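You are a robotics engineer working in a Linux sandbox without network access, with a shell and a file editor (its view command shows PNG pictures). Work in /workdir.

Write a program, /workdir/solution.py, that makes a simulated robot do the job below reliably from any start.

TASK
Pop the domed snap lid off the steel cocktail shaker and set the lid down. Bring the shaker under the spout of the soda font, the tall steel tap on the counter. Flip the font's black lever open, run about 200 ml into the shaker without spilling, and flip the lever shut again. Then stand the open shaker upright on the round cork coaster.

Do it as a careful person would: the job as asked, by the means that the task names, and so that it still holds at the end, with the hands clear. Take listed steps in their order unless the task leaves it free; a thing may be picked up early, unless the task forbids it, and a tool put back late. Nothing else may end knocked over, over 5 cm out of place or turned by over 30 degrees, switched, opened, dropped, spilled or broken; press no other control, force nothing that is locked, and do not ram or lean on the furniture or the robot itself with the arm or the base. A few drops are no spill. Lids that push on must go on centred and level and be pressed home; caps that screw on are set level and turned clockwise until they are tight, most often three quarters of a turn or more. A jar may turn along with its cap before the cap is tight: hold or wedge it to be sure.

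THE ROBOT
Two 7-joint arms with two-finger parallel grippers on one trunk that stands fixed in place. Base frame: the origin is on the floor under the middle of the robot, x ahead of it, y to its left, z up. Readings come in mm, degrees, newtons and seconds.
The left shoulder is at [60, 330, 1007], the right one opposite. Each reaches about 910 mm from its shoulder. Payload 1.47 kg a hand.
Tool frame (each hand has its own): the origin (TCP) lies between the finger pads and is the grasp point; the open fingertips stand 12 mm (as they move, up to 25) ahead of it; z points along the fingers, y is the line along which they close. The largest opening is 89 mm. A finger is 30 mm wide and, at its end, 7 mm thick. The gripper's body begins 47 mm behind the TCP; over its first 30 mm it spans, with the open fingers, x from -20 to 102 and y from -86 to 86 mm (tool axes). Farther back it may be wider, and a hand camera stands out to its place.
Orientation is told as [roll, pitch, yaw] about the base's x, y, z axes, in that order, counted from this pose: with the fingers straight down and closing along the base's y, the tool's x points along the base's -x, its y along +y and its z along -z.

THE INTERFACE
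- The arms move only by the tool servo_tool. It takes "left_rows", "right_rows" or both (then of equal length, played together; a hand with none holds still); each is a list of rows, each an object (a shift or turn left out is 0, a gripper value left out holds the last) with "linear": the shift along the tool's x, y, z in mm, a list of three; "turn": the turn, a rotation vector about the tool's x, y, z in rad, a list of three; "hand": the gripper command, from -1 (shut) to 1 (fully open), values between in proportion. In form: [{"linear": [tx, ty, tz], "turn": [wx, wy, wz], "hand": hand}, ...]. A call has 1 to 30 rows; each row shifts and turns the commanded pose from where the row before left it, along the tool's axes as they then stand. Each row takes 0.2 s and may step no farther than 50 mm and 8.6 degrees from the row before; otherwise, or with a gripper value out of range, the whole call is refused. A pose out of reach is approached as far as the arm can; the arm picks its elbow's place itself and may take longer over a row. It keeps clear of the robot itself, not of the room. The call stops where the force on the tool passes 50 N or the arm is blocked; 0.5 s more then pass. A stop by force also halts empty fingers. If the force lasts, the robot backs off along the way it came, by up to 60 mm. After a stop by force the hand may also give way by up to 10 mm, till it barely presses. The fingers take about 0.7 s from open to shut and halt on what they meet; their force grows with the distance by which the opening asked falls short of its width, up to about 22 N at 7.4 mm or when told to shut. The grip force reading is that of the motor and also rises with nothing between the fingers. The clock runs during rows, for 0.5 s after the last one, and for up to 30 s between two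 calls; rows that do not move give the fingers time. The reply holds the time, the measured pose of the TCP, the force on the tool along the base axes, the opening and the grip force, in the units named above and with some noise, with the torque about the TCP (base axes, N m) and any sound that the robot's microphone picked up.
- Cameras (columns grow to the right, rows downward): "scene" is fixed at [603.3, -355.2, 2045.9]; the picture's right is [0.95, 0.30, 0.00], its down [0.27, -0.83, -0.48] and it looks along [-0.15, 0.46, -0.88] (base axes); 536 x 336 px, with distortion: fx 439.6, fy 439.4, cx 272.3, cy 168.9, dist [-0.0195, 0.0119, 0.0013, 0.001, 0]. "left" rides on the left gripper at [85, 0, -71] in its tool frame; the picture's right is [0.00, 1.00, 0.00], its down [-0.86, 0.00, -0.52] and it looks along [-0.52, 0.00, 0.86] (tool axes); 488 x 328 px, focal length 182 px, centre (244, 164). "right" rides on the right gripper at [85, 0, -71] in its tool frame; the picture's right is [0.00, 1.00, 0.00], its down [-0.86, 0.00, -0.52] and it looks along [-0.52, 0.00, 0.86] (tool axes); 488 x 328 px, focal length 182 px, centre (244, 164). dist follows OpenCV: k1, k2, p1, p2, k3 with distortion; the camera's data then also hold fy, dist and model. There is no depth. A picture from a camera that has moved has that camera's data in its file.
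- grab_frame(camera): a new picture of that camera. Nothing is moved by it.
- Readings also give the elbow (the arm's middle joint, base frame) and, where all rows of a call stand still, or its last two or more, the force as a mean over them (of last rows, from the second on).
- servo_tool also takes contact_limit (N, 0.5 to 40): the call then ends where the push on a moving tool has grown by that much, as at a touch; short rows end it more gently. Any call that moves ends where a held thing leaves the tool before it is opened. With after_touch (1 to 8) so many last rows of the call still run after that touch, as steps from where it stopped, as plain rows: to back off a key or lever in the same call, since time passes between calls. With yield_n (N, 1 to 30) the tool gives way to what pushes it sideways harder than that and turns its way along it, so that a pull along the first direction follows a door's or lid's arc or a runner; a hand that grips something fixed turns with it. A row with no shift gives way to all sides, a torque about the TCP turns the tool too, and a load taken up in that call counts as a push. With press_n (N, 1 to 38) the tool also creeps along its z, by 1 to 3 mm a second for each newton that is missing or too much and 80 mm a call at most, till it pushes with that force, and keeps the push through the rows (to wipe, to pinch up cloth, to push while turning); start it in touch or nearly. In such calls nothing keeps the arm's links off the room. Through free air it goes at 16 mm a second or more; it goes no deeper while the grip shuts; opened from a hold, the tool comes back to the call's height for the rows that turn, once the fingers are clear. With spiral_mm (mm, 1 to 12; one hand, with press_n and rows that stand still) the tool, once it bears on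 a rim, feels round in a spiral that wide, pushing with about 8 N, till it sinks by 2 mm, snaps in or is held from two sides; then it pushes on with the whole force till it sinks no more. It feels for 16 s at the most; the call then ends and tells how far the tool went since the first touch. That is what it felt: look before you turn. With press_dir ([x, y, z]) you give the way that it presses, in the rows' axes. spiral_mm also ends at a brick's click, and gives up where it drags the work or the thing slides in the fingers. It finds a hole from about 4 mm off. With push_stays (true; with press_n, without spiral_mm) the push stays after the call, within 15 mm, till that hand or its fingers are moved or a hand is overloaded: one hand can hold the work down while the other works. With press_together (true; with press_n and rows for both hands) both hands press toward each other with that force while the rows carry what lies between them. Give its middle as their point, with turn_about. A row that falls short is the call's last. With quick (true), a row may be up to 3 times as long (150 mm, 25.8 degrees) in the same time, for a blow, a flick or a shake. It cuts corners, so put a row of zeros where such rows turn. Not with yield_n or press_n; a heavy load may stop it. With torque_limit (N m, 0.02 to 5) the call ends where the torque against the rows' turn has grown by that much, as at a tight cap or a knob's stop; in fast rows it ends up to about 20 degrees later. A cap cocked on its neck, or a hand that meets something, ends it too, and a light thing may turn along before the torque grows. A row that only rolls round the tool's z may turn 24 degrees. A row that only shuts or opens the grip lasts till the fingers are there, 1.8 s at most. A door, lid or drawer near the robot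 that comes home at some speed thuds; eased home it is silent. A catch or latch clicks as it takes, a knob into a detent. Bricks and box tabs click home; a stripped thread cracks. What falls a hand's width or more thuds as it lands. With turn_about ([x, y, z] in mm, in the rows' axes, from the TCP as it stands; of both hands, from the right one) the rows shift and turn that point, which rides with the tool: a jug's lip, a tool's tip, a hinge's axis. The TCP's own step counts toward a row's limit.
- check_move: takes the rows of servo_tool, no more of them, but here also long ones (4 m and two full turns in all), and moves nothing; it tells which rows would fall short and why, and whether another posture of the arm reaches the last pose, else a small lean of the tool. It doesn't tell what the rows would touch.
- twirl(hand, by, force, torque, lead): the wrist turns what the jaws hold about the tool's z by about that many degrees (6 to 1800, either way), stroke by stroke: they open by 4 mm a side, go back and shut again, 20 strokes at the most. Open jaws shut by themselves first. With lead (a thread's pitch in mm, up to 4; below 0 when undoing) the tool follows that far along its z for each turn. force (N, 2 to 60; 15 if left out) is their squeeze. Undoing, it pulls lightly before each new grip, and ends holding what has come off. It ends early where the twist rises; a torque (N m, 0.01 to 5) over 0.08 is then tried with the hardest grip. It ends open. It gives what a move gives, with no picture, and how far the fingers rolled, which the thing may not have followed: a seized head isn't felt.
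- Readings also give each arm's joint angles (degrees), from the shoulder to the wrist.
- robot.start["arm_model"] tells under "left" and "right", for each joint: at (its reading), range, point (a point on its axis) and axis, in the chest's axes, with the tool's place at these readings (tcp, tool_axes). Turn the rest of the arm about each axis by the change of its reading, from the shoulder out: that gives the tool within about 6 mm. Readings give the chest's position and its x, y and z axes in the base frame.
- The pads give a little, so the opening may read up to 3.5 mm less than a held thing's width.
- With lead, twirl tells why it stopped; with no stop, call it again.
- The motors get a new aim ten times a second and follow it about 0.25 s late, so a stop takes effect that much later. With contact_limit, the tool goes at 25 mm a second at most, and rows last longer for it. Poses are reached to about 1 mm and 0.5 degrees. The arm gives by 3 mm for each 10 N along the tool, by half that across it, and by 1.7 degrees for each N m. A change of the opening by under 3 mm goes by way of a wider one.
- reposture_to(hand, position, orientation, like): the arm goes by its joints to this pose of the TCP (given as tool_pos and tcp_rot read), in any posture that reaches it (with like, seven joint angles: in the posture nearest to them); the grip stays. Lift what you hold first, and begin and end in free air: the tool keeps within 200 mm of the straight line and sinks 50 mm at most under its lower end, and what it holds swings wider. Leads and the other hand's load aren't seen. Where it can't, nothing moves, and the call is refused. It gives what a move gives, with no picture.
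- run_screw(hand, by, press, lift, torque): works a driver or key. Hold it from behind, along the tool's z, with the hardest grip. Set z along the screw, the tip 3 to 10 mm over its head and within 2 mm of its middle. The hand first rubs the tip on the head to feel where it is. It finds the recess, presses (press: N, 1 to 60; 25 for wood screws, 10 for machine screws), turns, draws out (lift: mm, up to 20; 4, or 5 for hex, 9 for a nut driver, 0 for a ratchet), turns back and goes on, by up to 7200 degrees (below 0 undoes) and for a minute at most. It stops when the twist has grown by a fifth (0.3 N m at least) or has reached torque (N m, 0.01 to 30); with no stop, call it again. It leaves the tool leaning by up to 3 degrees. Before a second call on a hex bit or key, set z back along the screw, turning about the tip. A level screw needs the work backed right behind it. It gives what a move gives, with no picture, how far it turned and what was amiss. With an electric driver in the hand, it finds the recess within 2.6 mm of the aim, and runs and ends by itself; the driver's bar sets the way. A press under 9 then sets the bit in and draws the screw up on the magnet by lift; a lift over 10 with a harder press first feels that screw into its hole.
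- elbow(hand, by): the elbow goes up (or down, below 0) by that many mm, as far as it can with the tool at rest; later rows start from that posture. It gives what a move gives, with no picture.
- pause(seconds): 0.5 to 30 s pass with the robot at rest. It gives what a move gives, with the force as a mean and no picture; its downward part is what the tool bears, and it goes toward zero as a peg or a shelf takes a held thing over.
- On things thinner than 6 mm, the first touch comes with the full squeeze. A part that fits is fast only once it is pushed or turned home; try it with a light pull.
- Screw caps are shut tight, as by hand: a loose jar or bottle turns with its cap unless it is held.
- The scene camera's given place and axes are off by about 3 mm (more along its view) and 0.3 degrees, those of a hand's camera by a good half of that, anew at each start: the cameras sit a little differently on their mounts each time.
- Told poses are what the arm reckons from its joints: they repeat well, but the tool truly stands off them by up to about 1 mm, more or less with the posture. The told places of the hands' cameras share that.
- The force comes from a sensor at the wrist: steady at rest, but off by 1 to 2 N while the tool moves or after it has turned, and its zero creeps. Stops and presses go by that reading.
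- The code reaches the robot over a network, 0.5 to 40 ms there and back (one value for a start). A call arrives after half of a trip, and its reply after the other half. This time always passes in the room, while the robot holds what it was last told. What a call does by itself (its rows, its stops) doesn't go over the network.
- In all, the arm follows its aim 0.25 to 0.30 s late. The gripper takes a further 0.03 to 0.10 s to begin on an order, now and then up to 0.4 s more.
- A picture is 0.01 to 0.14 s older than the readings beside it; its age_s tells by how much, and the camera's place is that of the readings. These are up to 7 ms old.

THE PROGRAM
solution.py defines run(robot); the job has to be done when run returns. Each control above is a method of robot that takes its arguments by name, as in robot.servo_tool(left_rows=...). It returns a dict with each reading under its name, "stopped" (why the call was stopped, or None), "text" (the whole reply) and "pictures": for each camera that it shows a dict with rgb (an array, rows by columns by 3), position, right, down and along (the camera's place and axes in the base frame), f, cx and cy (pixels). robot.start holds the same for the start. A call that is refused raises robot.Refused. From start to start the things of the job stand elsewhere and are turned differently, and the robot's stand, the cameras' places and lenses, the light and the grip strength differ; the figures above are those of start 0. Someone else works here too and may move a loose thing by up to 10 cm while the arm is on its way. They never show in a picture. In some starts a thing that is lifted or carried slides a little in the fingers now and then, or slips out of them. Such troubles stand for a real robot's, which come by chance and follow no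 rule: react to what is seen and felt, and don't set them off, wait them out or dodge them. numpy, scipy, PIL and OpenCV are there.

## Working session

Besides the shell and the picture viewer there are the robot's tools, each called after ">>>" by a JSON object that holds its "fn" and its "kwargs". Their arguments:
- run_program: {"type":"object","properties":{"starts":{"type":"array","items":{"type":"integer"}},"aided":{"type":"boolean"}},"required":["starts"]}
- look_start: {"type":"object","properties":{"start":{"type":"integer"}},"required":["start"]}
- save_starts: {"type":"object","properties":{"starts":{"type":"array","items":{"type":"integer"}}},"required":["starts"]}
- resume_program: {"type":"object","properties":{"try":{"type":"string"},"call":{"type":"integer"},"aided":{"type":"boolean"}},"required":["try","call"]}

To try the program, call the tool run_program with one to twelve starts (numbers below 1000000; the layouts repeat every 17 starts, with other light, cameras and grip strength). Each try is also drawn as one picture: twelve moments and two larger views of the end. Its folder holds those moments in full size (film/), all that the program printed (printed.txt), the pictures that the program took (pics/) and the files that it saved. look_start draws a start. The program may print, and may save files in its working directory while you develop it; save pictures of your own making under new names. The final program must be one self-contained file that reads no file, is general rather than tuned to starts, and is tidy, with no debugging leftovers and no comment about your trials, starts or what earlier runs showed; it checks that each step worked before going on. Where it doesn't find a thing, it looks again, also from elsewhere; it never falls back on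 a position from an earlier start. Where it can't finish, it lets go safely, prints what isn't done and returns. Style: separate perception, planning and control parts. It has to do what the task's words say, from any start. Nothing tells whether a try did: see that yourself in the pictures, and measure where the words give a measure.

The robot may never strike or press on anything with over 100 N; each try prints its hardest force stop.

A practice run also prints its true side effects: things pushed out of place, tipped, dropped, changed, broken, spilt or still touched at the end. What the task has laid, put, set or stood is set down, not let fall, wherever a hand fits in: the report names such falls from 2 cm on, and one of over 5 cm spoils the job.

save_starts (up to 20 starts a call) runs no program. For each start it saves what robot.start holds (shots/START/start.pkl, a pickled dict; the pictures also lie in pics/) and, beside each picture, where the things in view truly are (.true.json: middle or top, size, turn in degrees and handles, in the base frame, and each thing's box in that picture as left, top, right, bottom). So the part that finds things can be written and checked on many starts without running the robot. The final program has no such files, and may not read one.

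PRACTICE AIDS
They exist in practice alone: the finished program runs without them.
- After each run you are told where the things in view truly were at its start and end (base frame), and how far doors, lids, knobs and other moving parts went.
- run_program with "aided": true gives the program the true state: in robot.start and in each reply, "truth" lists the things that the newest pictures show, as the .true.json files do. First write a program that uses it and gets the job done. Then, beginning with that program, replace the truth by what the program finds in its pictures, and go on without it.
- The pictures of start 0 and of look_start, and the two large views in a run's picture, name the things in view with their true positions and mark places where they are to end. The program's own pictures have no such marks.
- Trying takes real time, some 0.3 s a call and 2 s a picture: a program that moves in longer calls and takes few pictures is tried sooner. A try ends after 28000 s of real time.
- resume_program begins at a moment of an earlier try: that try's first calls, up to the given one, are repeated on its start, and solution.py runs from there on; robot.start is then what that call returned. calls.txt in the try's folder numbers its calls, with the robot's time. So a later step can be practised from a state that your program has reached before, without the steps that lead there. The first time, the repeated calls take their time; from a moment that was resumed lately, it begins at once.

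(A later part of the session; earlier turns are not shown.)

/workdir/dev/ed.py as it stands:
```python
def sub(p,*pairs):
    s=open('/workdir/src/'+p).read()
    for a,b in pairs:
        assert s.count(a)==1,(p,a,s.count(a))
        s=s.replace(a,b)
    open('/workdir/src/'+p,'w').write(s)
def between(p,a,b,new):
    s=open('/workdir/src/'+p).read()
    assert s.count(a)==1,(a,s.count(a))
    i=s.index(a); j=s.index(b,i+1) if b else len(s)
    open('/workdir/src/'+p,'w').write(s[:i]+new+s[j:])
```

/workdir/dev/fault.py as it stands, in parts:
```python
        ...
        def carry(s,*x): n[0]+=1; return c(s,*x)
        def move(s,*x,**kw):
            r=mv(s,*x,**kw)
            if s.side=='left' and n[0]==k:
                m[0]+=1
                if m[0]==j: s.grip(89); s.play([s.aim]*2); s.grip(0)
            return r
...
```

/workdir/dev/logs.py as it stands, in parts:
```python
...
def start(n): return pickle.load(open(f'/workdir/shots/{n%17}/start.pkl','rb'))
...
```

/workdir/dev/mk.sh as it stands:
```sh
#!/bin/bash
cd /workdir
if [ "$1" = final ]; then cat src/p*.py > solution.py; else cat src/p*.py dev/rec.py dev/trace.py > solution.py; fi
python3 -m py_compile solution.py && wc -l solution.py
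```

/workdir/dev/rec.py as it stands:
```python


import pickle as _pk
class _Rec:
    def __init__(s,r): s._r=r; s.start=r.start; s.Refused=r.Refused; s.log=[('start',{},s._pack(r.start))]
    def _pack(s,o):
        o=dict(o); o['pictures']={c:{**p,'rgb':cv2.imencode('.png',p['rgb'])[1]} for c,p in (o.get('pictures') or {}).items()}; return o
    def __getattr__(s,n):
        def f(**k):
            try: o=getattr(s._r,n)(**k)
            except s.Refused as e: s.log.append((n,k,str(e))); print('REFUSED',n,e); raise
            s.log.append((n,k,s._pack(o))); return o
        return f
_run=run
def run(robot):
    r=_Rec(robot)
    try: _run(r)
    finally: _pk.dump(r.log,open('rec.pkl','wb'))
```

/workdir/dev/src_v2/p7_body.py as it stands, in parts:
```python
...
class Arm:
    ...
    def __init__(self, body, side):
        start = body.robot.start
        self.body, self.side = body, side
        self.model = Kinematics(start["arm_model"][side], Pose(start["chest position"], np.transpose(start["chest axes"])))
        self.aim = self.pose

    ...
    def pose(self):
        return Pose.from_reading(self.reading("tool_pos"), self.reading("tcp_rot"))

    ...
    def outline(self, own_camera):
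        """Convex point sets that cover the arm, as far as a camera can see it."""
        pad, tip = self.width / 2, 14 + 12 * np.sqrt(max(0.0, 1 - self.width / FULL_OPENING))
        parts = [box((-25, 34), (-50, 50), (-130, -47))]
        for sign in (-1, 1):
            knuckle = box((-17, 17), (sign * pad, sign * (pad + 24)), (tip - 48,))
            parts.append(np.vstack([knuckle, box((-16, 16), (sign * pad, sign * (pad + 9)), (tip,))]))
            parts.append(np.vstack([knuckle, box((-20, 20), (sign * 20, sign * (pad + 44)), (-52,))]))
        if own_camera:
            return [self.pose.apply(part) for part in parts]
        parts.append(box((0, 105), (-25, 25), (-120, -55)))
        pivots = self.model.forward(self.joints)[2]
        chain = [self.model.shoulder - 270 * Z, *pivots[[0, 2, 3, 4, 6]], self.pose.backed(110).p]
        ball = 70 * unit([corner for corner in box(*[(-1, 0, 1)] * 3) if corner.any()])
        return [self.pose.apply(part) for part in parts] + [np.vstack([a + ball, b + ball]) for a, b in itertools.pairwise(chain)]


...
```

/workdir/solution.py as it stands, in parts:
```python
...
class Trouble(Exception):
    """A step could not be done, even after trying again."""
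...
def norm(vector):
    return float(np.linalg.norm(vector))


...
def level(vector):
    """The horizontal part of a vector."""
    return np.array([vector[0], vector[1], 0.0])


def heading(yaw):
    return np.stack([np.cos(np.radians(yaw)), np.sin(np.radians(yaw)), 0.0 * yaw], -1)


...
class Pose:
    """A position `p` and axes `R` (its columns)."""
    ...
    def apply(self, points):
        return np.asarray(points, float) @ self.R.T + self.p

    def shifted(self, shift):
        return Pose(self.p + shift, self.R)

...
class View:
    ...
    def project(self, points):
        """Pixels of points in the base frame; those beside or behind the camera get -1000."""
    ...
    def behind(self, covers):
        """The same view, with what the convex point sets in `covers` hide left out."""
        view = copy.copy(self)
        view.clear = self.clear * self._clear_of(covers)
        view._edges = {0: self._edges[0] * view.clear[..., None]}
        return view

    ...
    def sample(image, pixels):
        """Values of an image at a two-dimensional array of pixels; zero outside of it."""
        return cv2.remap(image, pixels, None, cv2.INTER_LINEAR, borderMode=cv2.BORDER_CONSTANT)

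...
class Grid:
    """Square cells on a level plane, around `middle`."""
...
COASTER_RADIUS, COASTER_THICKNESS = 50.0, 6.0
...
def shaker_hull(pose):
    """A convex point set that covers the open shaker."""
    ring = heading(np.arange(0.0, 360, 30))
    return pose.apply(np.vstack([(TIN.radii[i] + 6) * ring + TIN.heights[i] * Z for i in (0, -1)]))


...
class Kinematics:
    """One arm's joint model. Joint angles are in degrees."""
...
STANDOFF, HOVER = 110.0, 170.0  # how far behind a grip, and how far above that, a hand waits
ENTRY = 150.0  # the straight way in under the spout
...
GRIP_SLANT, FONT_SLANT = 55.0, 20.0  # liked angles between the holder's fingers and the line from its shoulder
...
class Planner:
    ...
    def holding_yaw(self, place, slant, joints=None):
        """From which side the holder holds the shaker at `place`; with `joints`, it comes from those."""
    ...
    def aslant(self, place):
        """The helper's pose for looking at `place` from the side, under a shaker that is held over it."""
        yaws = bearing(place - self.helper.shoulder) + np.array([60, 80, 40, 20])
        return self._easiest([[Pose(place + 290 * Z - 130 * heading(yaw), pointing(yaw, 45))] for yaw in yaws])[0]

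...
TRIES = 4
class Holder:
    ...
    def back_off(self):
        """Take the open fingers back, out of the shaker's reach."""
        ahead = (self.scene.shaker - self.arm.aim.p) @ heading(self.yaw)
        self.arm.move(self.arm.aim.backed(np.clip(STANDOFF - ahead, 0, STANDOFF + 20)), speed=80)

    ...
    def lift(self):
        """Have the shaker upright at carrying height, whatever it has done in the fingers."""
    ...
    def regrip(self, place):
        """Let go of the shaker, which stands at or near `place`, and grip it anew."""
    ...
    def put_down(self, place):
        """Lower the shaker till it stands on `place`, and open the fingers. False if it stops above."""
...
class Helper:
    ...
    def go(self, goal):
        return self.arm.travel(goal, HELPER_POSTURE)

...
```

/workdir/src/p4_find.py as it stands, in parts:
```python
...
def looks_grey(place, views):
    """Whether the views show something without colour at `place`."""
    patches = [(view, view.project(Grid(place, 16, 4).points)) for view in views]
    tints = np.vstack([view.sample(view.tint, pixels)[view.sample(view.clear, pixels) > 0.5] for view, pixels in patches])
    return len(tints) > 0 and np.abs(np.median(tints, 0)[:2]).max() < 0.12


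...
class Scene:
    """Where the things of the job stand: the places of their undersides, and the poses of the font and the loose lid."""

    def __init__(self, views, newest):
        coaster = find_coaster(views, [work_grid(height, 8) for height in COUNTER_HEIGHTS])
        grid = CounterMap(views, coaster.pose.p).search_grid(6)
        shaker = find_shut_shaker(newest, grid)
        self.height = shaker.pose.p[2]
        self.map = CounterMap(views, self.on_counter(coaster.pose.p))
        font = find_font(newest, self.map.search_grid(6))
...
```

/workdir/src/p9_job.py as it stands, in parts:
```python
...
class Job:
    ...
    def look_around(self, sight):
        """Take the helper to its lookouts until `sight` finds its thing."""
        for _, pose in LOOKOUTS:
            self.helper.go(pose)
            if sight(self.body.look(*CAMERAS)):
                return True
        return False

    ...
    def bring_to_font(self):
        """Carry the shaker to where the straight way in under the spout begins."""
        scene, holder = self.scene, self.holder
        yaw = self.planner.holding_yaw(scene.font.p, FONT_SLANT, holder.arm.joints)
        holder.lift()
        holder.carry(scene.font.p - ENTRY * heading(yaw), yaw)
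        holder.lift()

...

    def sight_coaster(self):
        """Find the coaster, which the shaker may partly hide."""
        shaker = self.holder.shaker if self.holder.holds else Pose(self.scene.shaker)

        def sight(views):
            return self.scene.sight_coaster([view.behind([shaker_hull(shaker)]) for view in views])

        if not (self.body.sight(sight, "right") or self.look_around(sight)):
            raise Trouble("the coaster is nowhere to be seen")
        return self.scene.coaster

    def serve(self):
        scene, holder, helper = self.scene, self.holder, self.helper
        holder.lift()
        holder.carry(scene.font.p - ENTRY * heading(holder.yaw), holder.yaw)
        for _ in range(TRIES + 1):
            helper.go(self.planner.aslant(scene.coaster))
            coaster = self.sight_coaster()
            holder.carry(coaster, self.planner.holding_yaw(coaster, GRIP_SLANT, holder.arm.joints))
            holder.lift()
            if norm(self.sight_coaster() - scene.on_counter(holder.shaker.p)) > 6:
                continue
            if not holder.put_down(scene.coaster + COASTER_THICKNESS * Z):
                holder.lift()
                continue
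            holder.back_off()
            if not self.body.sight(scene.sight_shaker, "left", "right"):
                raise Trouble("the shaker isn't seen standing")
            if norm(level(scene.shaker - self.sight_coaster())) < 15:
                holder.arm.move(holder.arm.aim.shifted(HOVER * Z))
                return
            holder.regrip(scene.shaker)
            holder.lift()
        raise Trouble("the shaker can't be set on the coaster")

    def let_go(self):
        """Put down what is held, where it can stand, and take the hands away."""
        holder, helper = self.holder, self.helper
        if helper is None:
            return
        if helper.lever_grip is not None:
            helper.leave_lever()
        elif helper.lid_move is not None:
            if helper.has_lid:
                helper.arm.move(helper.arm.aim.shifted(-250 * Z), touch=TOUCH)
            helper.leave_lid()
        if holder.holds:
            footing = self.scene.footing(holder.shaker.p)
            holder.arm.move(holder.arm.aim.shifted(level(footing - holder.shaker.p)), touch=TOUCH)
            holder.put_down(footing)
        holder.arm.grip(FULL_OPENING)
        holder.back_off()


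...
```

```bash
cd /workdir && dev/mk.sh final && python3 - <<'E'
import ast,re,collections
src=open('solution.py').read()
tree=ast.parse(src)
names=collections.Counter(re.findall(r'[A-Za-z_][A-Za-z_0-9]*',src))
defs=set()
for n in ast.walk(tree):
    if isinstance(n,(ast.FunctionDef,ast.ClassDef)): defs.add(n.name)
    if isinstance(n,ast.Name) and isinstance(n.ctx,ast.Store): defs.add(n.id)
    if isinstance(n,ast.Attribute) and isinstance(n.ctx,ast.Store): defs.add(n.attr)
    if isinstance(n,ast.arg): defs.add(n.arg)
    if isinstance(n,ast.alias): defs.add((n.asname or n.name))
print('once:',[d for d in defs if names[d]<2])
# unused locals / args per function
for f in ast.walk(tree):
    if isinstance(f,ast.FunctionDef):
        st={n.id for n in ast.walk(f) if isinstance(n,ast.Name) and isinstance(n.ctx,ast.Store)}|{a.arg for a in f.args.args}
        ld={n.id for n in ast.walk(f) if isinstance(n,ast.Name) and isinstance(n.ctx,ast.Load)}
        u=st-ld-{'_','self'}
        if u: print(f.name,u)
# attributes stored but never loaded
st={n.attr for n in ast.walk(tree) if isinstance(n,ast.Attribute) and isinstance(n.ctx,ast.Store)}
ld={n.attr for n in ast.walk(tree) if isinstance(n,ast.Attribute) and isinstance(n.ctx,ast.Load)}
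print('attrs never read',st-ld)
for i,l in enumerate(src.split('\n'),1):
    if len(l)>120: print(i,len(l),l[:90])
L=src.split('\n')
for i,l in enumerate(L):
    if l.startswith('# ====') and not L[i-1].startswith('#'):
        print(i+1,repr(L[i-3:i]))
print(re.findall(r'.*(?:open\(|pickle|truth|print\().*',src))
E
cat dev/fault.py
```

```text
1631 solution.py
once: ['__matmul__']
attrs never read set()
516 122     tints = np.vstack([view.sample(view.tint, pixels)[view.sample(view.clear, pixels) > 0.
640 121     """Where the things of the job stand: the places of their undersides, and the poses of
982 123         self.model = Kinematics(start["arm_model"][side], Pose(start["chest position"], np
1080 130         return [self.pose.apply(part) for part in parts] + [np.vstack([a + ball, b + ball]
24 ['    """A step could not be done, even after trying again."""', '', '']
137 ['    return pose.z[2] > 0.9', '', '']
398 ['    return best_of(refine(shape, Pose(grid.points[cell]), views) for cell in starts)', '', '']
713 ['        return self.lid is not None', '', '']
776 ['        return max(0.0, (30 - room) / 20) ** 2 + max(0.0, miss - 1)', '', '']
966 ['        return self._easiest([[grip.backed(STANDOFF), grip, self.lever_turned(grip, LEVER_OPEN)] for grip in grips])[1]', '', '']
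1114 ['        return finder(self.look(*cameras)) or finder(self.look(*CAMERAS))', '', '']
1364 ['        raise Trouble("the lever won\'t shut")', '', '']
['def mouth_is_open(shaker, views):', '            if mouth_is_open(scene.shaker, views):', '            print(f"Stopped: {trouble}. Not done: " + "; ".join(name for name, _ in steps[number:]) + ".")', '        print("The filled shaker stands on the coaster.")', '        print(f"Not done as asked: {flaw}.")']


# ---- dev: injected faults, keyed by start
_KEY={343:30,414:31,656:32,519:33,104:34,251:35,316:36,578:37,533:38,729:39,375:40,711:41}
def _inject(kind,*a):
    print('FAULT',kind,a); n=[0]
    if kind=='shaker':   # the first k sightings show it elsewhere
        k,off=a; f=Scene.sight_shaker; init=Scene.__init__
        def i(s,*x): init(s,*x); s._true=s.shaker.copy(); s.shaker=s.shaker+off
        def g(s,*x):
            n[0]+=1
            return True if n[0]<=k else f(s,*x)
        Scene.__init__=i; Scene.sight_shaker=g
    if kind=='coaster':
        k,off=a; f=Scene.sight_coaster; init=Scene.__init__
        def i(s,*x): init(s,*x); s.coaster=s.coaster+off
        def g(s,*x):
            n[0]+=1
            return True if n[0]<=k else f(s,*x)
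        Scene.__init__=i; Scene.sight_coaster=g
    if kind=='drop':   # let the shaker fall in the k-th carry at stride j
        k,j=a; c=Holder.carry; mv=Arm.move; m=[0]
        def carry(s,*x): n[0]+=1; return c(s,*x)
        def move(s,*x,**kw):
            r=mv(s,*x,**kw)
            if s.side=='left' and n[0]==k:
                m[0]+=1
                if m[0]==j: s.grip(89); s.play([s.aim]*2); s.grip(0)
            return r
        Holder.carry=carry; Arm.move=move
    if kind=='survey':
        init=Scene.__init__
        def i(s,*x):
            init(s,*x); n[0]+=1; print('survey',s.shaker,s.coaster,s.font.p,s.missing)
            if n[0]<=a[0]: s.missing=['font']
        Scene.__init__=i
    if kind=='raise':
        cls,name,k=a; cls=globals()[cls]; f=getattr(cls,name)
        def g(s,*x,**kw):
            n[0]+=1
            if n[0]==k: raise Trouble('injected')
            return f(s,*x,**kw)
        setattr(cls,name,g)
_run3=run
def run(robot):
    _inject(*FAULTS[_KEY[int(round(robot.start['pictures']['scene']['position'][0]))]])
    _run3(robot)
```

```bash
cd /workdir && cat dev/ed.py && python3 - <<'E'
exec(open('dev/ed.py').read())
sub('src/p4_find.py',
 ('''    patches = [(view, view.project(Grid(place, 16, 4).points)) for view in views]
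    tints = np.vstack([view.sample(view.tint, pixels)[view.sample(view.clear, pixels) > 0.5] for view, pixels in patches])
''','''    patches = [view.project(Grid(place, 16, 4).points) for view in views]
    tints = np.vstack([view.sample(view.tint, pixels)[view.sample(view.clear, pixels) > 0.5]
                       for view, pixels in zip(views, patches)])
'''),
 ('''"""Where the things of the job stand: the places of their undersides, and the poses of the font and the loose lid."""''',
  '''"""Where the things of the job stand: the places of the shaker and coaster, the poses of the font and lid."""'''))
sub('src/p7_body.py',
 ('''        self.model = Kinematics(start["arm_model"][side], Pose(start["chest position"], np.transpose(start["chest axes"])))
''','''        chest = Pose(start["chest position"], np.transpose(start["chest axes"]))
        self.model = Kinematics(start["arm_model"][side], chest)
'''),
 ('''        return [self.pose.apply(part) for part in parts] + [np.vstack([a + ball, b + ball]) for a, b in itertools.pairwise(chain)]
''','''        links = [np.vstack([a + ball, b + ball]) for a, b in itertools.pairwise(chain)]
        return [self.pose.apply(part) for part in parts] + links
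'''))
E
dev/mk.sh && cat dev/fault.py >> solution.py && cat >> solution.py <<'E'
FAULTS={33:('coaster',2,np.array([-30,90.,0])),30:('coaster',2,np.array([60,-70.,0])),36:('coaster',2,np.array([-60,-70.,0]))}
E
python3 -m py_compile solution.py; awk 'length>120' src/*.py
```

```text
def sub(p,*pairs):
    s=open('/workdir/src/'+p).read()
    for a,b in pairs:
        assert s.count(a)==1,(p,a,s.count(a))
        s=s.replace(a,b)
    open('/workdir/src/'+p,'w').write(s)
def between(p,a,b,new):
    s=open('/workdir/src/'+p).read()
    assert s.count(a)==1,(a,s.count(a))
    i=s.index(a); j=s.index(b,i+1) if b else len(s)
    open('/workdir/src/'+p,'w').write(s[:i]+new+s[j:])
1693 solution.py
    tints = np.vstack([view.sample(view.tint, pixels)[view.sample(view.clear, pixels) > 0.5] for view, pixels in patches])
    """Where the things of the job stand: the places of their undersides, and the poses of the font and the loose lid."""
        self.model = Kinematics(start["arm_model"][side], Pose(start["chest position"], np.transpose(start["chest axes"])))
        return [self.pose.apply(part) for part in parts] + [np.vstack([a + ball, b + ball]) for a, b in itertools.pairwise(chain)]Traceback (most recent call last):
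  File "<stdin>", line 2, in <module>
  File "<string>", line 2, in sub
FileNotFoundError: [Errno 2] No such file or directory: '/workdir/src/src/p4_find.py'
```

```bash
cd /workdir && python3 - <<'E'
exec(open('dev/ed.py').read())
sub('p4_find.py',
 ('''    patches = [(view, view.project(Grid(place, 16, 4).points)) for view in views]
    tints = np.vstack([view.sample(view.tint, pixels)[view.sample(view.clear, pixels) > 0.5] for view, pixels in patches])
''','''    patches = [view.project(Grid(place, 16, 4).points) for view in views]
    tints = np.vstack([view.sample(view.tint, pixels)[view.sample(view.clear, pixels) > 0.5]
                       for view, pixels in zip(views, patches)])
'''),
 ('''"""Where the things of the job stand: the places of their undersides, and the poses of the font and the loose lid."""''',
  '''"""Where the things of the job stand: the places of the shaker and coaster, the poses of the font and lid."""'''))
sub('p7_body.py',
 ('''        self.model = Kinematics(start["arm_model"][side], Pose(start["chest position"], np.transpose(start["chest axes"])))
''','''        chest = Pose(start["chest position"], np.transpose(start["chest axes"]))
        self.model = Kinematics(start["arm_model"][side], chest)
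'''),
 ('''        return [self.pose.apply(part) for part in parts] + [np.vstack([a + ball, b + ball]) for a, b in itertools.pairwise(chain)]
''','''        links = [np.vstack([a + ball, b + ball]) for a, b in itertools.pairwise(chain)]
        return [self.pose.apply(part) for part in parts] + links
'''))
E
dev/mk.sh && cat dev/fault.py >> solution.py && cat >> solution.py <<'E'
FAULTS={33:('coaster',2,np.array([-30,90.,0])),30:('coaster',2,np.array([60,-70.,0])),36:('coaster',2,np.array([-60,-70.,0]))}
E
python3 -m py_compile solution.py; awk 'length>120' src/*.py; echo checked
```

```text
1696 solution.py
checked
```

>>> {"fn": "run_program", "kwargs": {"starts": [33,30,36], "aided": true}}

```text
start 33: the program ran to its end; ended at 239 s after 168 calls; force stops 0; side effects: none; picture: runs/026_start33/film.png
truly, at the start (base frame, mm): cocktail shaker middle [360.0, 20.0, 975.0], turned -90.0 degrees; coaster middle [330.0, -180.0, 903.0], turned -90.0 degrees; yellow-banded cup middle [490.0, 300.0, 941.0], turned -90.0 degrees; green-banded cup middle [515.0, 420.0, 941.0], turned -90.0 degrees; shaker lid middle [360.0, 20.0, 1069.0], turned -90.0 degrees; red-banded cup middle [500.0, 550.0, 941.0], turned -90.0 degrees; muddler middle [485.0, 150.0, 914.0], turned -82.0 degrees; blue-banded cup middle [630.0, 480.0, 941.0], turned -90.0 degrees; lid middle [840.0, 230.0, 1118.0], turned -98.0 degrees
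truly, at the end (base frame, mm): cocktail shaker middle [332.0, -181.0, 981.0], turned -117.0 degrees; coaster middle [330.0, -180.0, 903.0], turned -90.0 degrees; guest card middle [480.0, -50.0, 900.0], turned -1.0 degrees; guest card middle [500.0, -150.0, 900.0], turned 8.0 degrees; guest card middle [470.0, -250.0, 900.0], turned 17.0 degrees; muddler middle [485.0, 150.0, 914.0], turned -82.0 degrees; shaker lid middle [601.0, 71.0, 929.0], turned -103.0 degrees; soda font lever middle [765.0, -170.0, 1246.0], turned to 0.2 degrees (shut 0.0, open 40.0); drip tray grate middle [710.0, -170.0, 911.0], turned -90.0 degrees; soda font drip tray middle [710.0, -170.0, 909.0], turned -90.0 degrees
truly, parts that move: soda font lever turns from 0 (shut) to 40 (open) degrees: 0 at the start, 0 to 38 on the way, 0.2 at the end; syrup pump slides from 0 (shut) to 20 (open) mm: -0 at the start, -0 to -0 on the way, -0 at the end
FAULT coaster (2, array([-30.,  90.,   0.]))
The filled shaker stands on the coaster.

start 30: the program ran to its end; ended at 225 s after 156 calls; force stops 0; side effects: none; picture: runs/026_start30/film.png
truly, at the start (base frame, mm): cocktail shaker middle [360.0, 70.0, 975.0], turned -90.0 degrees; coaster middle [330.0, -130.0, 903.0], turned -90.0 degrees; yellow-banded cup middle [490.0, 350.0, 941.0], turned -90.0 degrees; shaker lid middle [360.0, 70.0, 1069.0], turned -90.0 degrees; green-banded cup middle [515.0, 470.0, 941.0], turned -90.0 degrees; muddler middle [485.0, 200.0, 914.0], turned -82.0 degrees; red-banded cup middle [500.0, 600.0, 941.0], turned -90.0 degrees; blue-banded cup middle [630.0, 530.0, 941.0], turned -90.0 degrees; lid middle [840.0, 280.0, 1118.0], turned -98.0 degrees; lid middle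 [840.0, 410.0, 1129.0], turned -85.0 degrees
truly, at the end (base frame, mm): cocktail shaker middle [333.0, -127.0, 981.0], turned -128.0 degrees; coaster middle [330.0, -130.0, 903.0], turned -90.0 degrees; shaker lid middle [271.0, -19.0, 929.0], turned -87.0 degrees; guest card middle [480.0, 0.0, 900.0], turned -1.0 degrees; guest card middle [500.0, -100.0, 900.0], turned 8.0 degrees; guest card middle [470.0, -200.0, 900.0], turned 17.0 degrees; muddler middle [485.0, 200.0, 914.0], turned -82.0 degrees; soda font lever middle [765.0, -120.0, 1246.0], turned to 0.0 degrees (shut 0.0, open 40.0); drip tray grate middle [710.0, -120.0, 911.0], turned -90.0 degrees; soda font drip tray middle [710.0, -120.0, 909.0], turned -90.0 degrees; syrup pump middle [811.0, 100.0, 1115.0], slid to -0.0 (shut 0.0, open 20.0)
truly, parts that move: soda font lever turns from 0 (shut) to 40 (open) degrees: 0 at the start, 0 to 38 on the way, 0 at the end; syrup pump slides from 0 (shut) to 20 (open) mm: -0 at the start, -0 to -0 on the way, -0 at the end
FAULT coaster (2, array([ 60., -70.,   0.]))
The filled shaker stands on the coaster.

start 36: the program ran to its end; ended at 230 s after 160 calls; force stops 0; side effects: none; picture: runs/026_start36/film.png
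truly, at the start (base frame, mm): cocktail shaker middle [360.0, 70.0, 975.0], turned -90.0 degrees; coaster middle [330.0, -130.0, 903.0], turned -90.0 degrees; shaker lid middle [360.0, 70.0, 1069.0], turned -90.0 degrees; yellow-banded cup middle [490.0, 350.0, 941.0], turned -90.0 degrees; green-banded cup middle [515.0, 470.0, 941.0], turned -90.0 degrees; muddler middle [485.0, 200.0, 914.0], turned -82.0 degrees; red-banded cup middle [500.0, 600.0, 941.0], turned -90.0 degrees
truly, at the end (base frame, mm): cocktail shaker middle [274.0, -194.0, 975.0], turned -116.0 degrees; coaster middle [330.0, -130.0, 903.0], turned -90.0 degrees; shaker lid middle [272.0, -18.0, 929.0], turned -88.0 degrees; guest card middle [470.0, -200.0, 900.0], turned 17.0 degrees; guest card middle [500.0, -100.0, 900.0], turned 8.0 degrees; guest card middle [480.0, 0.0, 900.0], turned -1.0 degrees; muddler middle [485.0, 200.0, 914.0], turned -82.0 degrees; drip tray grate middle [710.0, -120.0, 911.0], turned -90.0 degrees; soda font drip tray middle [710.0, -120.0, 909.0], turned -90.0 degrees
truly, parts that move: soda font lever turns from 0 (shut) to 40 (open) degrees: 0 at the start, 0 to 38.4 on the way, -0 at the end; syrup pump slides from 0 (shut) to 20 (open) mm: -0 at the start, -0 to -0 on the way, -0 at the end
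FAULT coaster (2, array([-60., -70.,   0.]))
Stopped: the coaster is nowhere to be seen. Not done: stand the shaker on the coaster.
```

View /workdir/runs/026_start36/film.png

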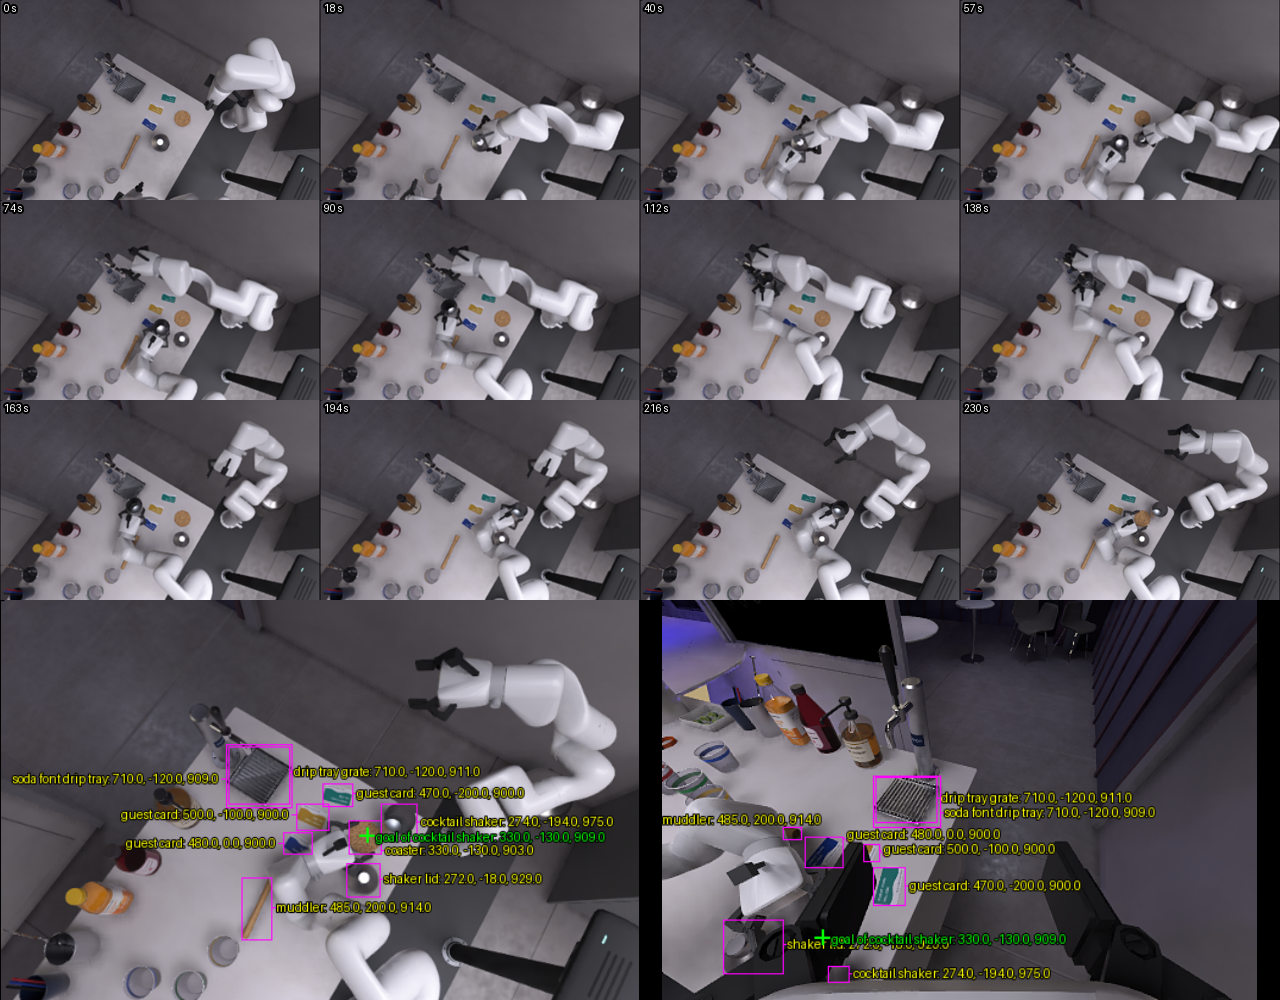

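```bash
cd /workdir && tail -50 runs/026_start36/trace.txt | cut -c1-200; ls runs/026_start36/pics | tail -40; cat dev/mont.py
```

```text
  see_lever_shut() -> None  #81-83 t141 w77.7/88.9
    lever_angle(P([708.5, -122.5, 901.6] z[0.0, 0.0, 1.0]),[View,View]) -> 1.0  #83-83 t141 w77.7/88.9
serve() -> EXC  #83-155 t221 w78.0/88.9
  lift() -> None  #83-85 t143 w77.7/88.9
    inspect() -> None  #83-84 t141 w77.7/88.9
      see_shaker() -> P([-72.4, -1.7, 6.1] z[1.0, 0.0, -0.08])  #83-84 t141 w77.7/88.9
        find_in_hand(View,P([707.1, -120.2, 1003.4] z[0.42, -0.9, -0.07]),77.7) -> M(P([708.8, -120.3, 930.7] z[-0.0, 0.01, 1.0]),0.71)  #84-84 t141 w77.7/88.9
  carry([645.0, 13.4, 901.6],-64.9) -> None  #85-92 t154 w77.7/88.9
  go(P([278.0, -323.9, 1191.6] z[-0.03, 0.71, -0.71])) -> True  #92-93 t158 w77.7/88.9
  sight_coaster() -> [272.0, -194.0, 901.6]  #93-94 t158 w77.7/88.9
  holding_yaw([272.0, -194.0, 901.6],55.0,[73.2, 43.3, -70.1, 117.4, 137.1, 86.0, -122.4]) -> -123.0  #94-94 t158 w77.7/88.9
  carry([272.0, -194.0, 901.6],-123.0) -> None  #94-112 t189 w77.7/88.9
  lift() -> None  #112-114 t190 w77.7/88.9
    inspect() -> None  #112-113 t189 w77.7/88.9
      see_shaker() -> P([-72.7, -0.5, 4.6] z[1.0, -0.0, -0.08])  #112-113 t189 w77.7/88.9
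        find_in_hand(View,P([274.3, -190.6, 1004.1] z[-0.54, -0.84, -0.08]),77.7) -> M(P([275.3, -189.7, 931.3] z[0.0, 0.0, 1.0]),0.50)  #113-113 t189 w77.7/88.9
  sight_coaster() -> [272.0, -194.0, 901.6]  #114-115 t190 w77.7/88.9
  put_down([272.0, -194.0, 907.6]) -> True  #115-117 t195 w88.9/88.9
    STOP left stopped in row 19 (left hand): the force on the tool changed by as much as was asked; the commanded  at P([273.7, -192.0, 974.0] z[-0.54, -0.84, -0.08]) F[0.5, 0.0, -3.3] #116
  back_off() -> None  #117-118 t197 w88.9/88.9
  find_near(Shape,[271.7, -194.1, 907.6],[View,View],140.0) -> M(P([273.8, -197.1, 907.6] z[0.0, 0.0, 1.0]),0.29)  #120-120 t197 w88.9/88.9
  sight_coaster() -> [330.5, -133.5, 901.6]  #120-121 t197 w88.9/88.9
    find_coaster([View],[Grid]) -> M(P([330.5, -133.5, 901.6] z[0.0, 0.0, 1.0]),0.65)  #121-121 t197 w88.9/88.9
  regrip([273.8, -197.1, 907.6]) -> None  #121-136 t210 w78.0/88.9
    back_off() -> None  #122-123 t199 w88.9/88.9
    find_near(Shape,[273.8, -197.1, 907.6],[View,View],140.0) -> M(P([273.2, -197.1, 907.6] z[0.0, 0.0, 1.0]),0.30)  #125-125 t199 w88.9/88.9
    close_in(-122.7) -> True  #125-136 t210 w78.0/88.9
      find_near(Shape,[273.2, -197.1, 901.6],[View,View],140.0) -> M(P([273.2, -194.6, 901.6] z[0.0, 0.0, 1.0]),0.43)  #128-128 t201 w88.9/88.9
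      find_near(Shape,[273.2, -194.6, 901.6],[View,View],140.0) -> M(P([273.8, -194.0, 901.6] z[0.0, 0.0, 1.0]),0.42)  #132-132 t205 w88.9/88.9
      find_near(Shape,[273.8, -194.0, 901.6],[View,View],140.0) -> M(P([275.3, -191.9, 901.6] z[0.0, 0.0, 1.0]),0.48)  #135-135 t208 w88.9/88.9
      stands_at([275.3, -191.9, 901.6]) -> None  #136-136 t210 w78.0/88.9
  lift() -> None  #136-138 t212 w78.0/88.9
    inspect() -> None  #136-137 t210 w78.0/88.9
      see_shaker() -> P([-75.5, -0.5, 7.6] z[1.0, -0.0, -0.09])  #136-137 t210 w78.0/88.9
        find_in_hand(View,P([275.0, -192.4, 976.7] z[-0.54, -0.84, -0.09]),78.0) -> M(P([275.1, -193.6, 900.8] z[-0.0, 0.0, 1.0]),0.51)  #137-137 t210 w78.0/88.9
  go(P([344.0, -262.8, 1191.6] z[-0.07, 0.7, -0.71])) -> True  #138-139 t214 w78.0/88.9
  sight_coaster() -> EXC  #139-155 t221 w78.0/88.9
    find_coaster([View],[Grid]) -> M(P([343.5, -164.5, 901.6] z[0.0, 0.0, 1.0]),0.18)  #140-140 t214 w78.0/88.9
    find_coaster([View,View,View],[Grid]) -> M(P([500.5, -73.5, 901.6] z[0.0, 0.0, 1.0]),0.08)  #143-143 t214 w78.0/88.9
    look_around(function) -> False  #143-155 t221 w78.0/88.9
      go(P([440.0, -320.0, 1320.0] z[0.45, 0.77, -0.45])) -> True  #143-144 t216 w78.0/88.9
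      find_coaster([View,View,View],[Grid]) -> M(P([358.0, -150.0, 901.6] z[0.0, 0.0, 1.0]),0.17)  #147-147 t216 w78.0/88.9
      go(P([420.0, -150.0, 1400.0] z[0.69, 0.32, -0.64])) -> True  #147-148 t218 w78.0/88.9
      find_coaster([View,View,View],[Grid]) -> M(P([493.5, -77.5, 901.6] z[0.0, 0.0, 1.0]),0.09)  #151-151 t218 w78.0/88.9
      go(P([400.0, -400.0, 1330.0] z[0.88, 0.32, -0.34])) -> True  #151-152 t221 w78.0/88.9
      find_coaster([View,View,View],[Grid]) -> M(P([499.5, -71.5, 901.6] z[0.0, 0.0, 1.0]),0.08)  #155-155 t221 w78.0/88.9
let_go() -> None  #155-160 t230 w88.9/88.9
  put_down([272.4, -196.6, 901.6]) -> True  #156-158 t227 w88.9/88.9
    STOP left stopped in row 18 (left hand): the force on the tool changed by as much as was asked; the commanded  at P([275.1, -193.0, 977.0] z[-0.54, -0.84, -0.09]) F[-0.1, 0.1, -3.1] #157
  back_off() -> None  #159-160 t230 w88.9/88.9
153_left.json
153_left.png
154_right.json
154_right.png
158_left.json
158_left.png
159_right.json
159_right.png
161_left.json
161_left.png
162_right.json
162_right.png
164_left.json
164_left.png
167_right.json
167_right.png
168_left.json
168_left.png
169_right.json
169_right.png
170_scene.json
170_scene.png
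172_left.json
172_left.png
173_right.json
173_right.png
174_scene.json
174_scene.png
176_left.json
176_left.png
177_right.json
177_right.png
178_scene.json
178_scene.png
180_left.json
180_left.png
181_right.json
181_right.png
182_scene.json
182_scene.png
import cv2,numpy as np,sys
def mont(files,out,cols=2,scale=1.0,labels=None):
    ims=[]
    for i,f in enumerate(files):
        im=cv2.imread(f) if isinstance(f,str) else f.copy()
        if scale!=1: im=cv2.resize(im,None,fx=scale,fy=scale,interpolation=cv2.INTER_CUBIC)
        t=labels[i] if labels else (f[-28:] if isinstance(f,str) else str(i))
        cv2.putText(im,t,(4,14),0,0.45,(0,255,255),1)
        ims.append(im)
    h=max(i.shape[0] for i in ims);w=max(i.shape[1] for i in ims)
    rows=(len(ims)+cols-1)//cols
    M=np.zeros((rows*h,cols*w,3),np.uint8)
    for i,im in enumerate(ims):
        r,c=divmod(i,cols);M[r*h:r*h+im.shape[0],c*w:c*w+im.shape[1]]=im
    cv2.imwrite(out,M)
if __name__=='__main__':
    mont(sys.argv[4:],sys.argv[1],int(sys.argv[2]),float(sys.argv[3]))
```

```bash
cd /workdir && python3 - <<'E'
exec(open('dev/ed.py').read())
between('p9_job.py','    def sight_coaster(self):','    def let_go(self):','''    def sight_coaster(self):
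        """Whether the coaster is found; the shaker may partly hide it."""
        shaker = self.holder.shaker if self.holder.holds else Pose(self.scene.shaker)

        def sight(views):
            return self.scene.sight_coaster([view.behind([shaker_hull(shaker)]) for view in views])

        return self.body.sight(sight, "right") or self.look_around(sight)

    def bring_over_coaster(self):
        """Carry the shaker to where the coaster is seen. False if it isn't seen under the shaker then."""
        scene, holder = self.scene, self.holder
        self.helper.go(self.planner.aslant(scene.coaster))
        if not self.sight_coaster():
            self.bring_to_font()  # the holder itself may hide it
            if not self.sight_coaster():
                raise Trouble("the coaster is nowhere to be seen")
            self.helper.go(self.planner.aslant(scene.coaster))
        holder.carry(scene.coaster, self.planner.holding_yaw(scene.coaster, GRIP_SLANT, holder.arm.joints))
        holder.lift()
        return self.sight_coaster() and norm(level(scene.coaster - holder.shaker.p)) <= 6

    def serve(self):
        scene, holder = self.scene, self.holder
        holder.lift()
        holder.carry(scene.font.p - ENTRY * heading(holder.yaw), holder.yaw)
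        for _ in range(TRIES + 1):
            if self.bring_over_coaster() and holder.put_down(scene.coaster + COASTER_THICKNESS * Z):
                holder.back_off()
                if not self.body.sight(scene.sight_shaker, "left", "right"):
                    raise Trouble("the shaker isn't seen standing")
                if self.sight_coaster() and norm(level(scene.shaker - scene.coaster)) < 15:
                    holder.arm.move(holder.arm.aim.shifted(HOVER * Z))
                    return
                holder.regrip(scene.shaker)
            holder.lift()
        raise Trouble("the shaker can't be set on the coaster")

''')
E
grep -n "sight_coaster\|serve" dev/trace.py
dev/mk.sh && cat dev/fault.py >> solution.py && cat >> solution.py <<'E'
FAULTS={36:('coaster',2,np.array([-60,-70.,0])),31:('coaster',1,np.array([-55,-80.,0])),34:('coaster',1,np.array([-20,-95.,0])),37:('coaster',1,np.array([10,-95.,0]))}
E
python3 -m py_compile solution.py; awk 'length>120' src/*.py; echo checked
```

```text
1699 solution.py
checked
```

>>> {"fn": "run_program", "kwargs": {"starts": [36,31,34,37], "aided": true}}

```text
start 36: the program ran to its end; ended at 298 s after 215 calls; force stops 0; side effects: none; picture: runs/027_start36/film.png
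truly, at the start (base frame, mm): cocktail shaker middle [360.0, 70.0, 975.0], turned -90.0 degrees; coaster middle [330.0, -130.0, 903.0], turned -90.0 degrees; shaker lid middle [360.0, 70.0, 1069.0], turned -90.0 degrees; yellow-banded cup middle [490.0, 350.0, 941.0], turned -90.0 degrees; green-banded cup middle [515.0, 470.0, 941.0], turned -90.0 degrees; muddler middle [485.0, 200.0, 914.0], turned -82.0 degrees; red-banded cup middle [500.0, 600.0, 941.0], turned -90.0 degrees
truly, at the end (base frame, mm): cocktail shaker middle [330.0, -132.0, 981.0], turned -110.0 degrees; coaster middle [330.0, -130.0, 903.0], turned -90.0 degrees; shaker lid middle [272.0, -17.0, 929.0], turned -88.0 degrees; guest card middle [480.0, 0.0, 900.0], turned -1.0 degrees; guest card middle [500.0, -100.0, 900.0], turned 8.0 degrees; guest card middle [470.0, -200.0, 900.0], turned 17.0 degrees; muddler middle [485.0, 200.0, 914.0], turned -82.0 degrees; soda font lever middle [765.0, -120.0, 1246.0], turned to 0.0 degrees (shut 0.0, open 40.0); drip tray grate middle [710.0, -120.0, 911.0], turned -90.0 degrees; soda font drip tray middle [710.0, -120.0, 909.0], turned -90.0 degrees
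truly, parts that move: soda font lever turns from 0 (shut) to 40 (open) degrees: 0 at the start, 0 to 38.3 on the way, 0 at the end; syrup pump slides from 0 (shut) to 20 (open) mm: -0 at the start, -0 to -0 on the way, -0 at the end
FAULT coaster (2, array([-60., -70.,   0.]))
The filled shaker stands on the coaster.

start 31: the program ran to its end; ended at 275 s after 199 calls; force stops 0; side effects: none; picture: runs/027_start31/film.png
truly, at the start (base frame, mm): cocktail shaker middle [360.0, 120.0, 975.0], turned -90.0 degrees; coaster middle [330.0, -80.0, 903.0], turned -90.0 degrees; shaker lid middle [360.0, 120.0, 1069.0], turned -90.0 degrees; yellow-banded cup middle [490.0, 400.0, 941.0], turned -90.0 degrees; muddler middle [485.0, 250.0, 914.0], turned -82.0 degrees; green-banded cup middle [515.0, 520.0, 941.0], turned -90.0 degrees; guest card middle [470.0, -150.0, 900.0], turned 17.0 degrees
truly, at the end (base frame, mm): cocktail shaker middle [331.0, -79.0, 981.0], turned -121.0 degrees; coaster middle [330.0, -80.0, 903.0], turned -90.0 degrees; shaker lid middle [272.0, 32.0, 929.0], turned -87.0 degrees; guest card middle [480.0, 50.0, 900.0], turned -1.0 degrees; guest card middle [500.0, -50.0, 900.0], turned 8.0 degrees; guest card middle [470.0, -150.0, 900.0], turned 17.0 degrees; muddler middle [485.0, 250.0, 914.0], turned -82.0 degrees; soda font lever middle [765.0, -70.0, 1246.0], turned to -0.0 degrees (shut 0.0, open 40.0); drip tray grate middle [710.0, -70.0, 911.0], turned -90.0 degrees; soda font drip tray middle [710.0, -70.0, 909.0], turned -90.0 degrees; syrup pump middle [811.0, 150.0, 1115.0], slid to -0.0 (shut 0.0, open 20.0)
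truly, parts that move: soda font lever turns from 0 (shut) to 40 (open) degrees: 0 at the start, 0 to 38.5 on the way, -0 at the end; syrup pump slides from 0 (shut) to 20 (open) mm: -0 at the start, -0 to -0 on the way, -0 at the end
FAULT coaster (1, array([-55., -80.,   0.]))
The filled shaker stands on the coaster.

start 34: the program ran to its end; ended at 290 s after 205 calls; force stops 0; side effects: none; picture: runs/027_start34/film.png
truly, at the start (base frame, mm): cocktail shaker middle [360.0, 170.0, 975.0], turned -90.0 degrees; coaster middle [330.0, -30.0, 903.0], turned -90.0 degrees; shaker lid middle [360.0, 170.0, 1069.0], turned -90.0 degrees; yellow-banded cup middle [490.0, 450.0, 941.0], turned -90.0 degrees; muddler middle [485.0, 300.0, 914.0], turned -82.0 degrees; green-banded cup middle [515.0, 570.0, 941.0], turned -90.0 degrees; guest card middle [470.0, -100.0, 900.0], turned 17.0 degrees; guest card middle [480.0, 100.0, 900.0], turned -1.0 degrees
truly, at the end (base frame, mm): cocktail shaker middle [331.0, -26.0, 981.0], turned -145.0 degrees; coaster middle [330.0, -30.0, 903.0], turned -90.0 degrees; shaker lid middle [276.0, 77.0, 929.0], turned -87.0 degrees; guest card middle [480.0, 100.0, 900.0], turned -1.0 degrees; guest card middle [500.0, 0.0, 900.0], turned 8.0 degrees; guest card middle [470.0, -100.0, 900.0], turned 17.0 degrees; muddler middle [485.0, 300.0, 914.0], turned -82.0 degrees; soda font lever middle [765.0, -20.0, 1246.0], turned to -0.0 degrees (shut 0.0, open 40.0); drip tray grate middle [710.0, -20.0, 911.0], turned -90.0 degrees; soda font drip tray middle [710.0, -20.0, 909.0], turned -90.0 degrees; syrup pump middle [811.0, 200.0, 1115.0], slid to -0.0 (shut 0.0, open 20.0)
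truly, parts that move: soda font lever turns from 0 (shut) to 40 (open) degrees: 0 at the start, 0 to 39 on the way, -0 at the end; syrup pump slides from 0 (shut) to 20 (open) mm: -0 at the start, -0 to -0 on the way, -0 at the end
FAULT coaster (1, array([-20., -95.,   0.]))
The filled shaker stands on the coaster.

start 37: the program ran to its end; ended at 284 s after 207 calls; force stops 0; side effects: none; picture: runs/027_start37/film.png
truly, at the start (base frame, mm): cocktail shaker middle [360.0, 170.0, 975.0], turned -90.0 degrees; coaster middle [330.0, -30.0, 903.0], turned -90.0 degrees; shaker lid middle [360.0, 170.0, 1069.0], turned -90.0 degrees; guest card middle [470.0, -100.0, 900.0], turned 17.0 degrees
truly, at the end (base frame, mm): cocktail shaker middle [335.0, -25.0, 981.0], turned -134.0 degrees; coaster middle [330.0, -30.0, 903.0], turned -90.0 degrees; shaker lid middle [279.0, 79.0, 929.0], turned -87.0 degrees; guest card middle [480.0, 100.0, 900.0], turned -1.0 degrees; guest card middle [500.0, 0.0, 900.0], turned 8.0 degrees; guest card middle [470.0, -100.0, 900.0], turned 17.0 degrees; muddler middle [485.0, 300.0, 914.0], turned -82.0 degrees; soda font lever middle [765.0, -20.0, 1246.0], turned to -0.0 degrees (shut 0.0, open 40.0); drip tray grate middle [710.0, -20.0, 911.0], turned -90.0 degrees; soda font drip tray middle [710.0, -20.0, 909.0], turned -90.0 degrees; syrup pump middle [811.0, 200.0, 1115.0], slid to -0.0 (shut 0.0, open 20.0)
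truly, parts that move: soda font lever turns from 0 (shut) to 40 (open) degrees: 0 at the start, 0 to 38.6 on the way, -0 at the end; syrup pump slides from 0 (shut) to 20 (open) mm: -0 at the start, -0 to -0 on the way, -0 at the end
FAULT coaster (1, array([ 10., -95.,   0.]))
The filled shaker stands on the coaster.
```

```bash
cd /workdir && dev/mk.sh final && rm -rf dev/src_v3 && cp -r src dev/src_v3 && md5sum solution.py && tail -5 solution.py && ls runs/027_start36 && sed -n 68,84p runs/027_start36/calls.txt | cut -c1-260
```

```text
1637 solution.py
96522ef19584d79b6b116fc17e1bf42c  solution.py
            break
    else:
        print("The filled shaker stands on the coaster.")
    for flaw in job.flaws:
        print(f"Not done as asked: {flaw}.")
calls.txt
film
film.png
pics
printed.txt
rec.pkl
solution.py
trace.txt
68 104.0 s servo_tool
69 105.6 s servo_tool
70 107.2 s servo_tool
71 107.2 s grab_frame
72 108.5 s servo_tool
73 113.7 s servo_tool
74 115.0 s servo_tool
75 123.5 s pause
76 126.0 s servo_tool
77 129.1 s pause
78 130.7 s servo_tool
79 131.9 s servo_tool
80 140.4 s pause
81 142.6 s servo_tool
82 144.2 s servo_tool
83 144.2 s grab_frame
84 144.2 s grab_frame
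```

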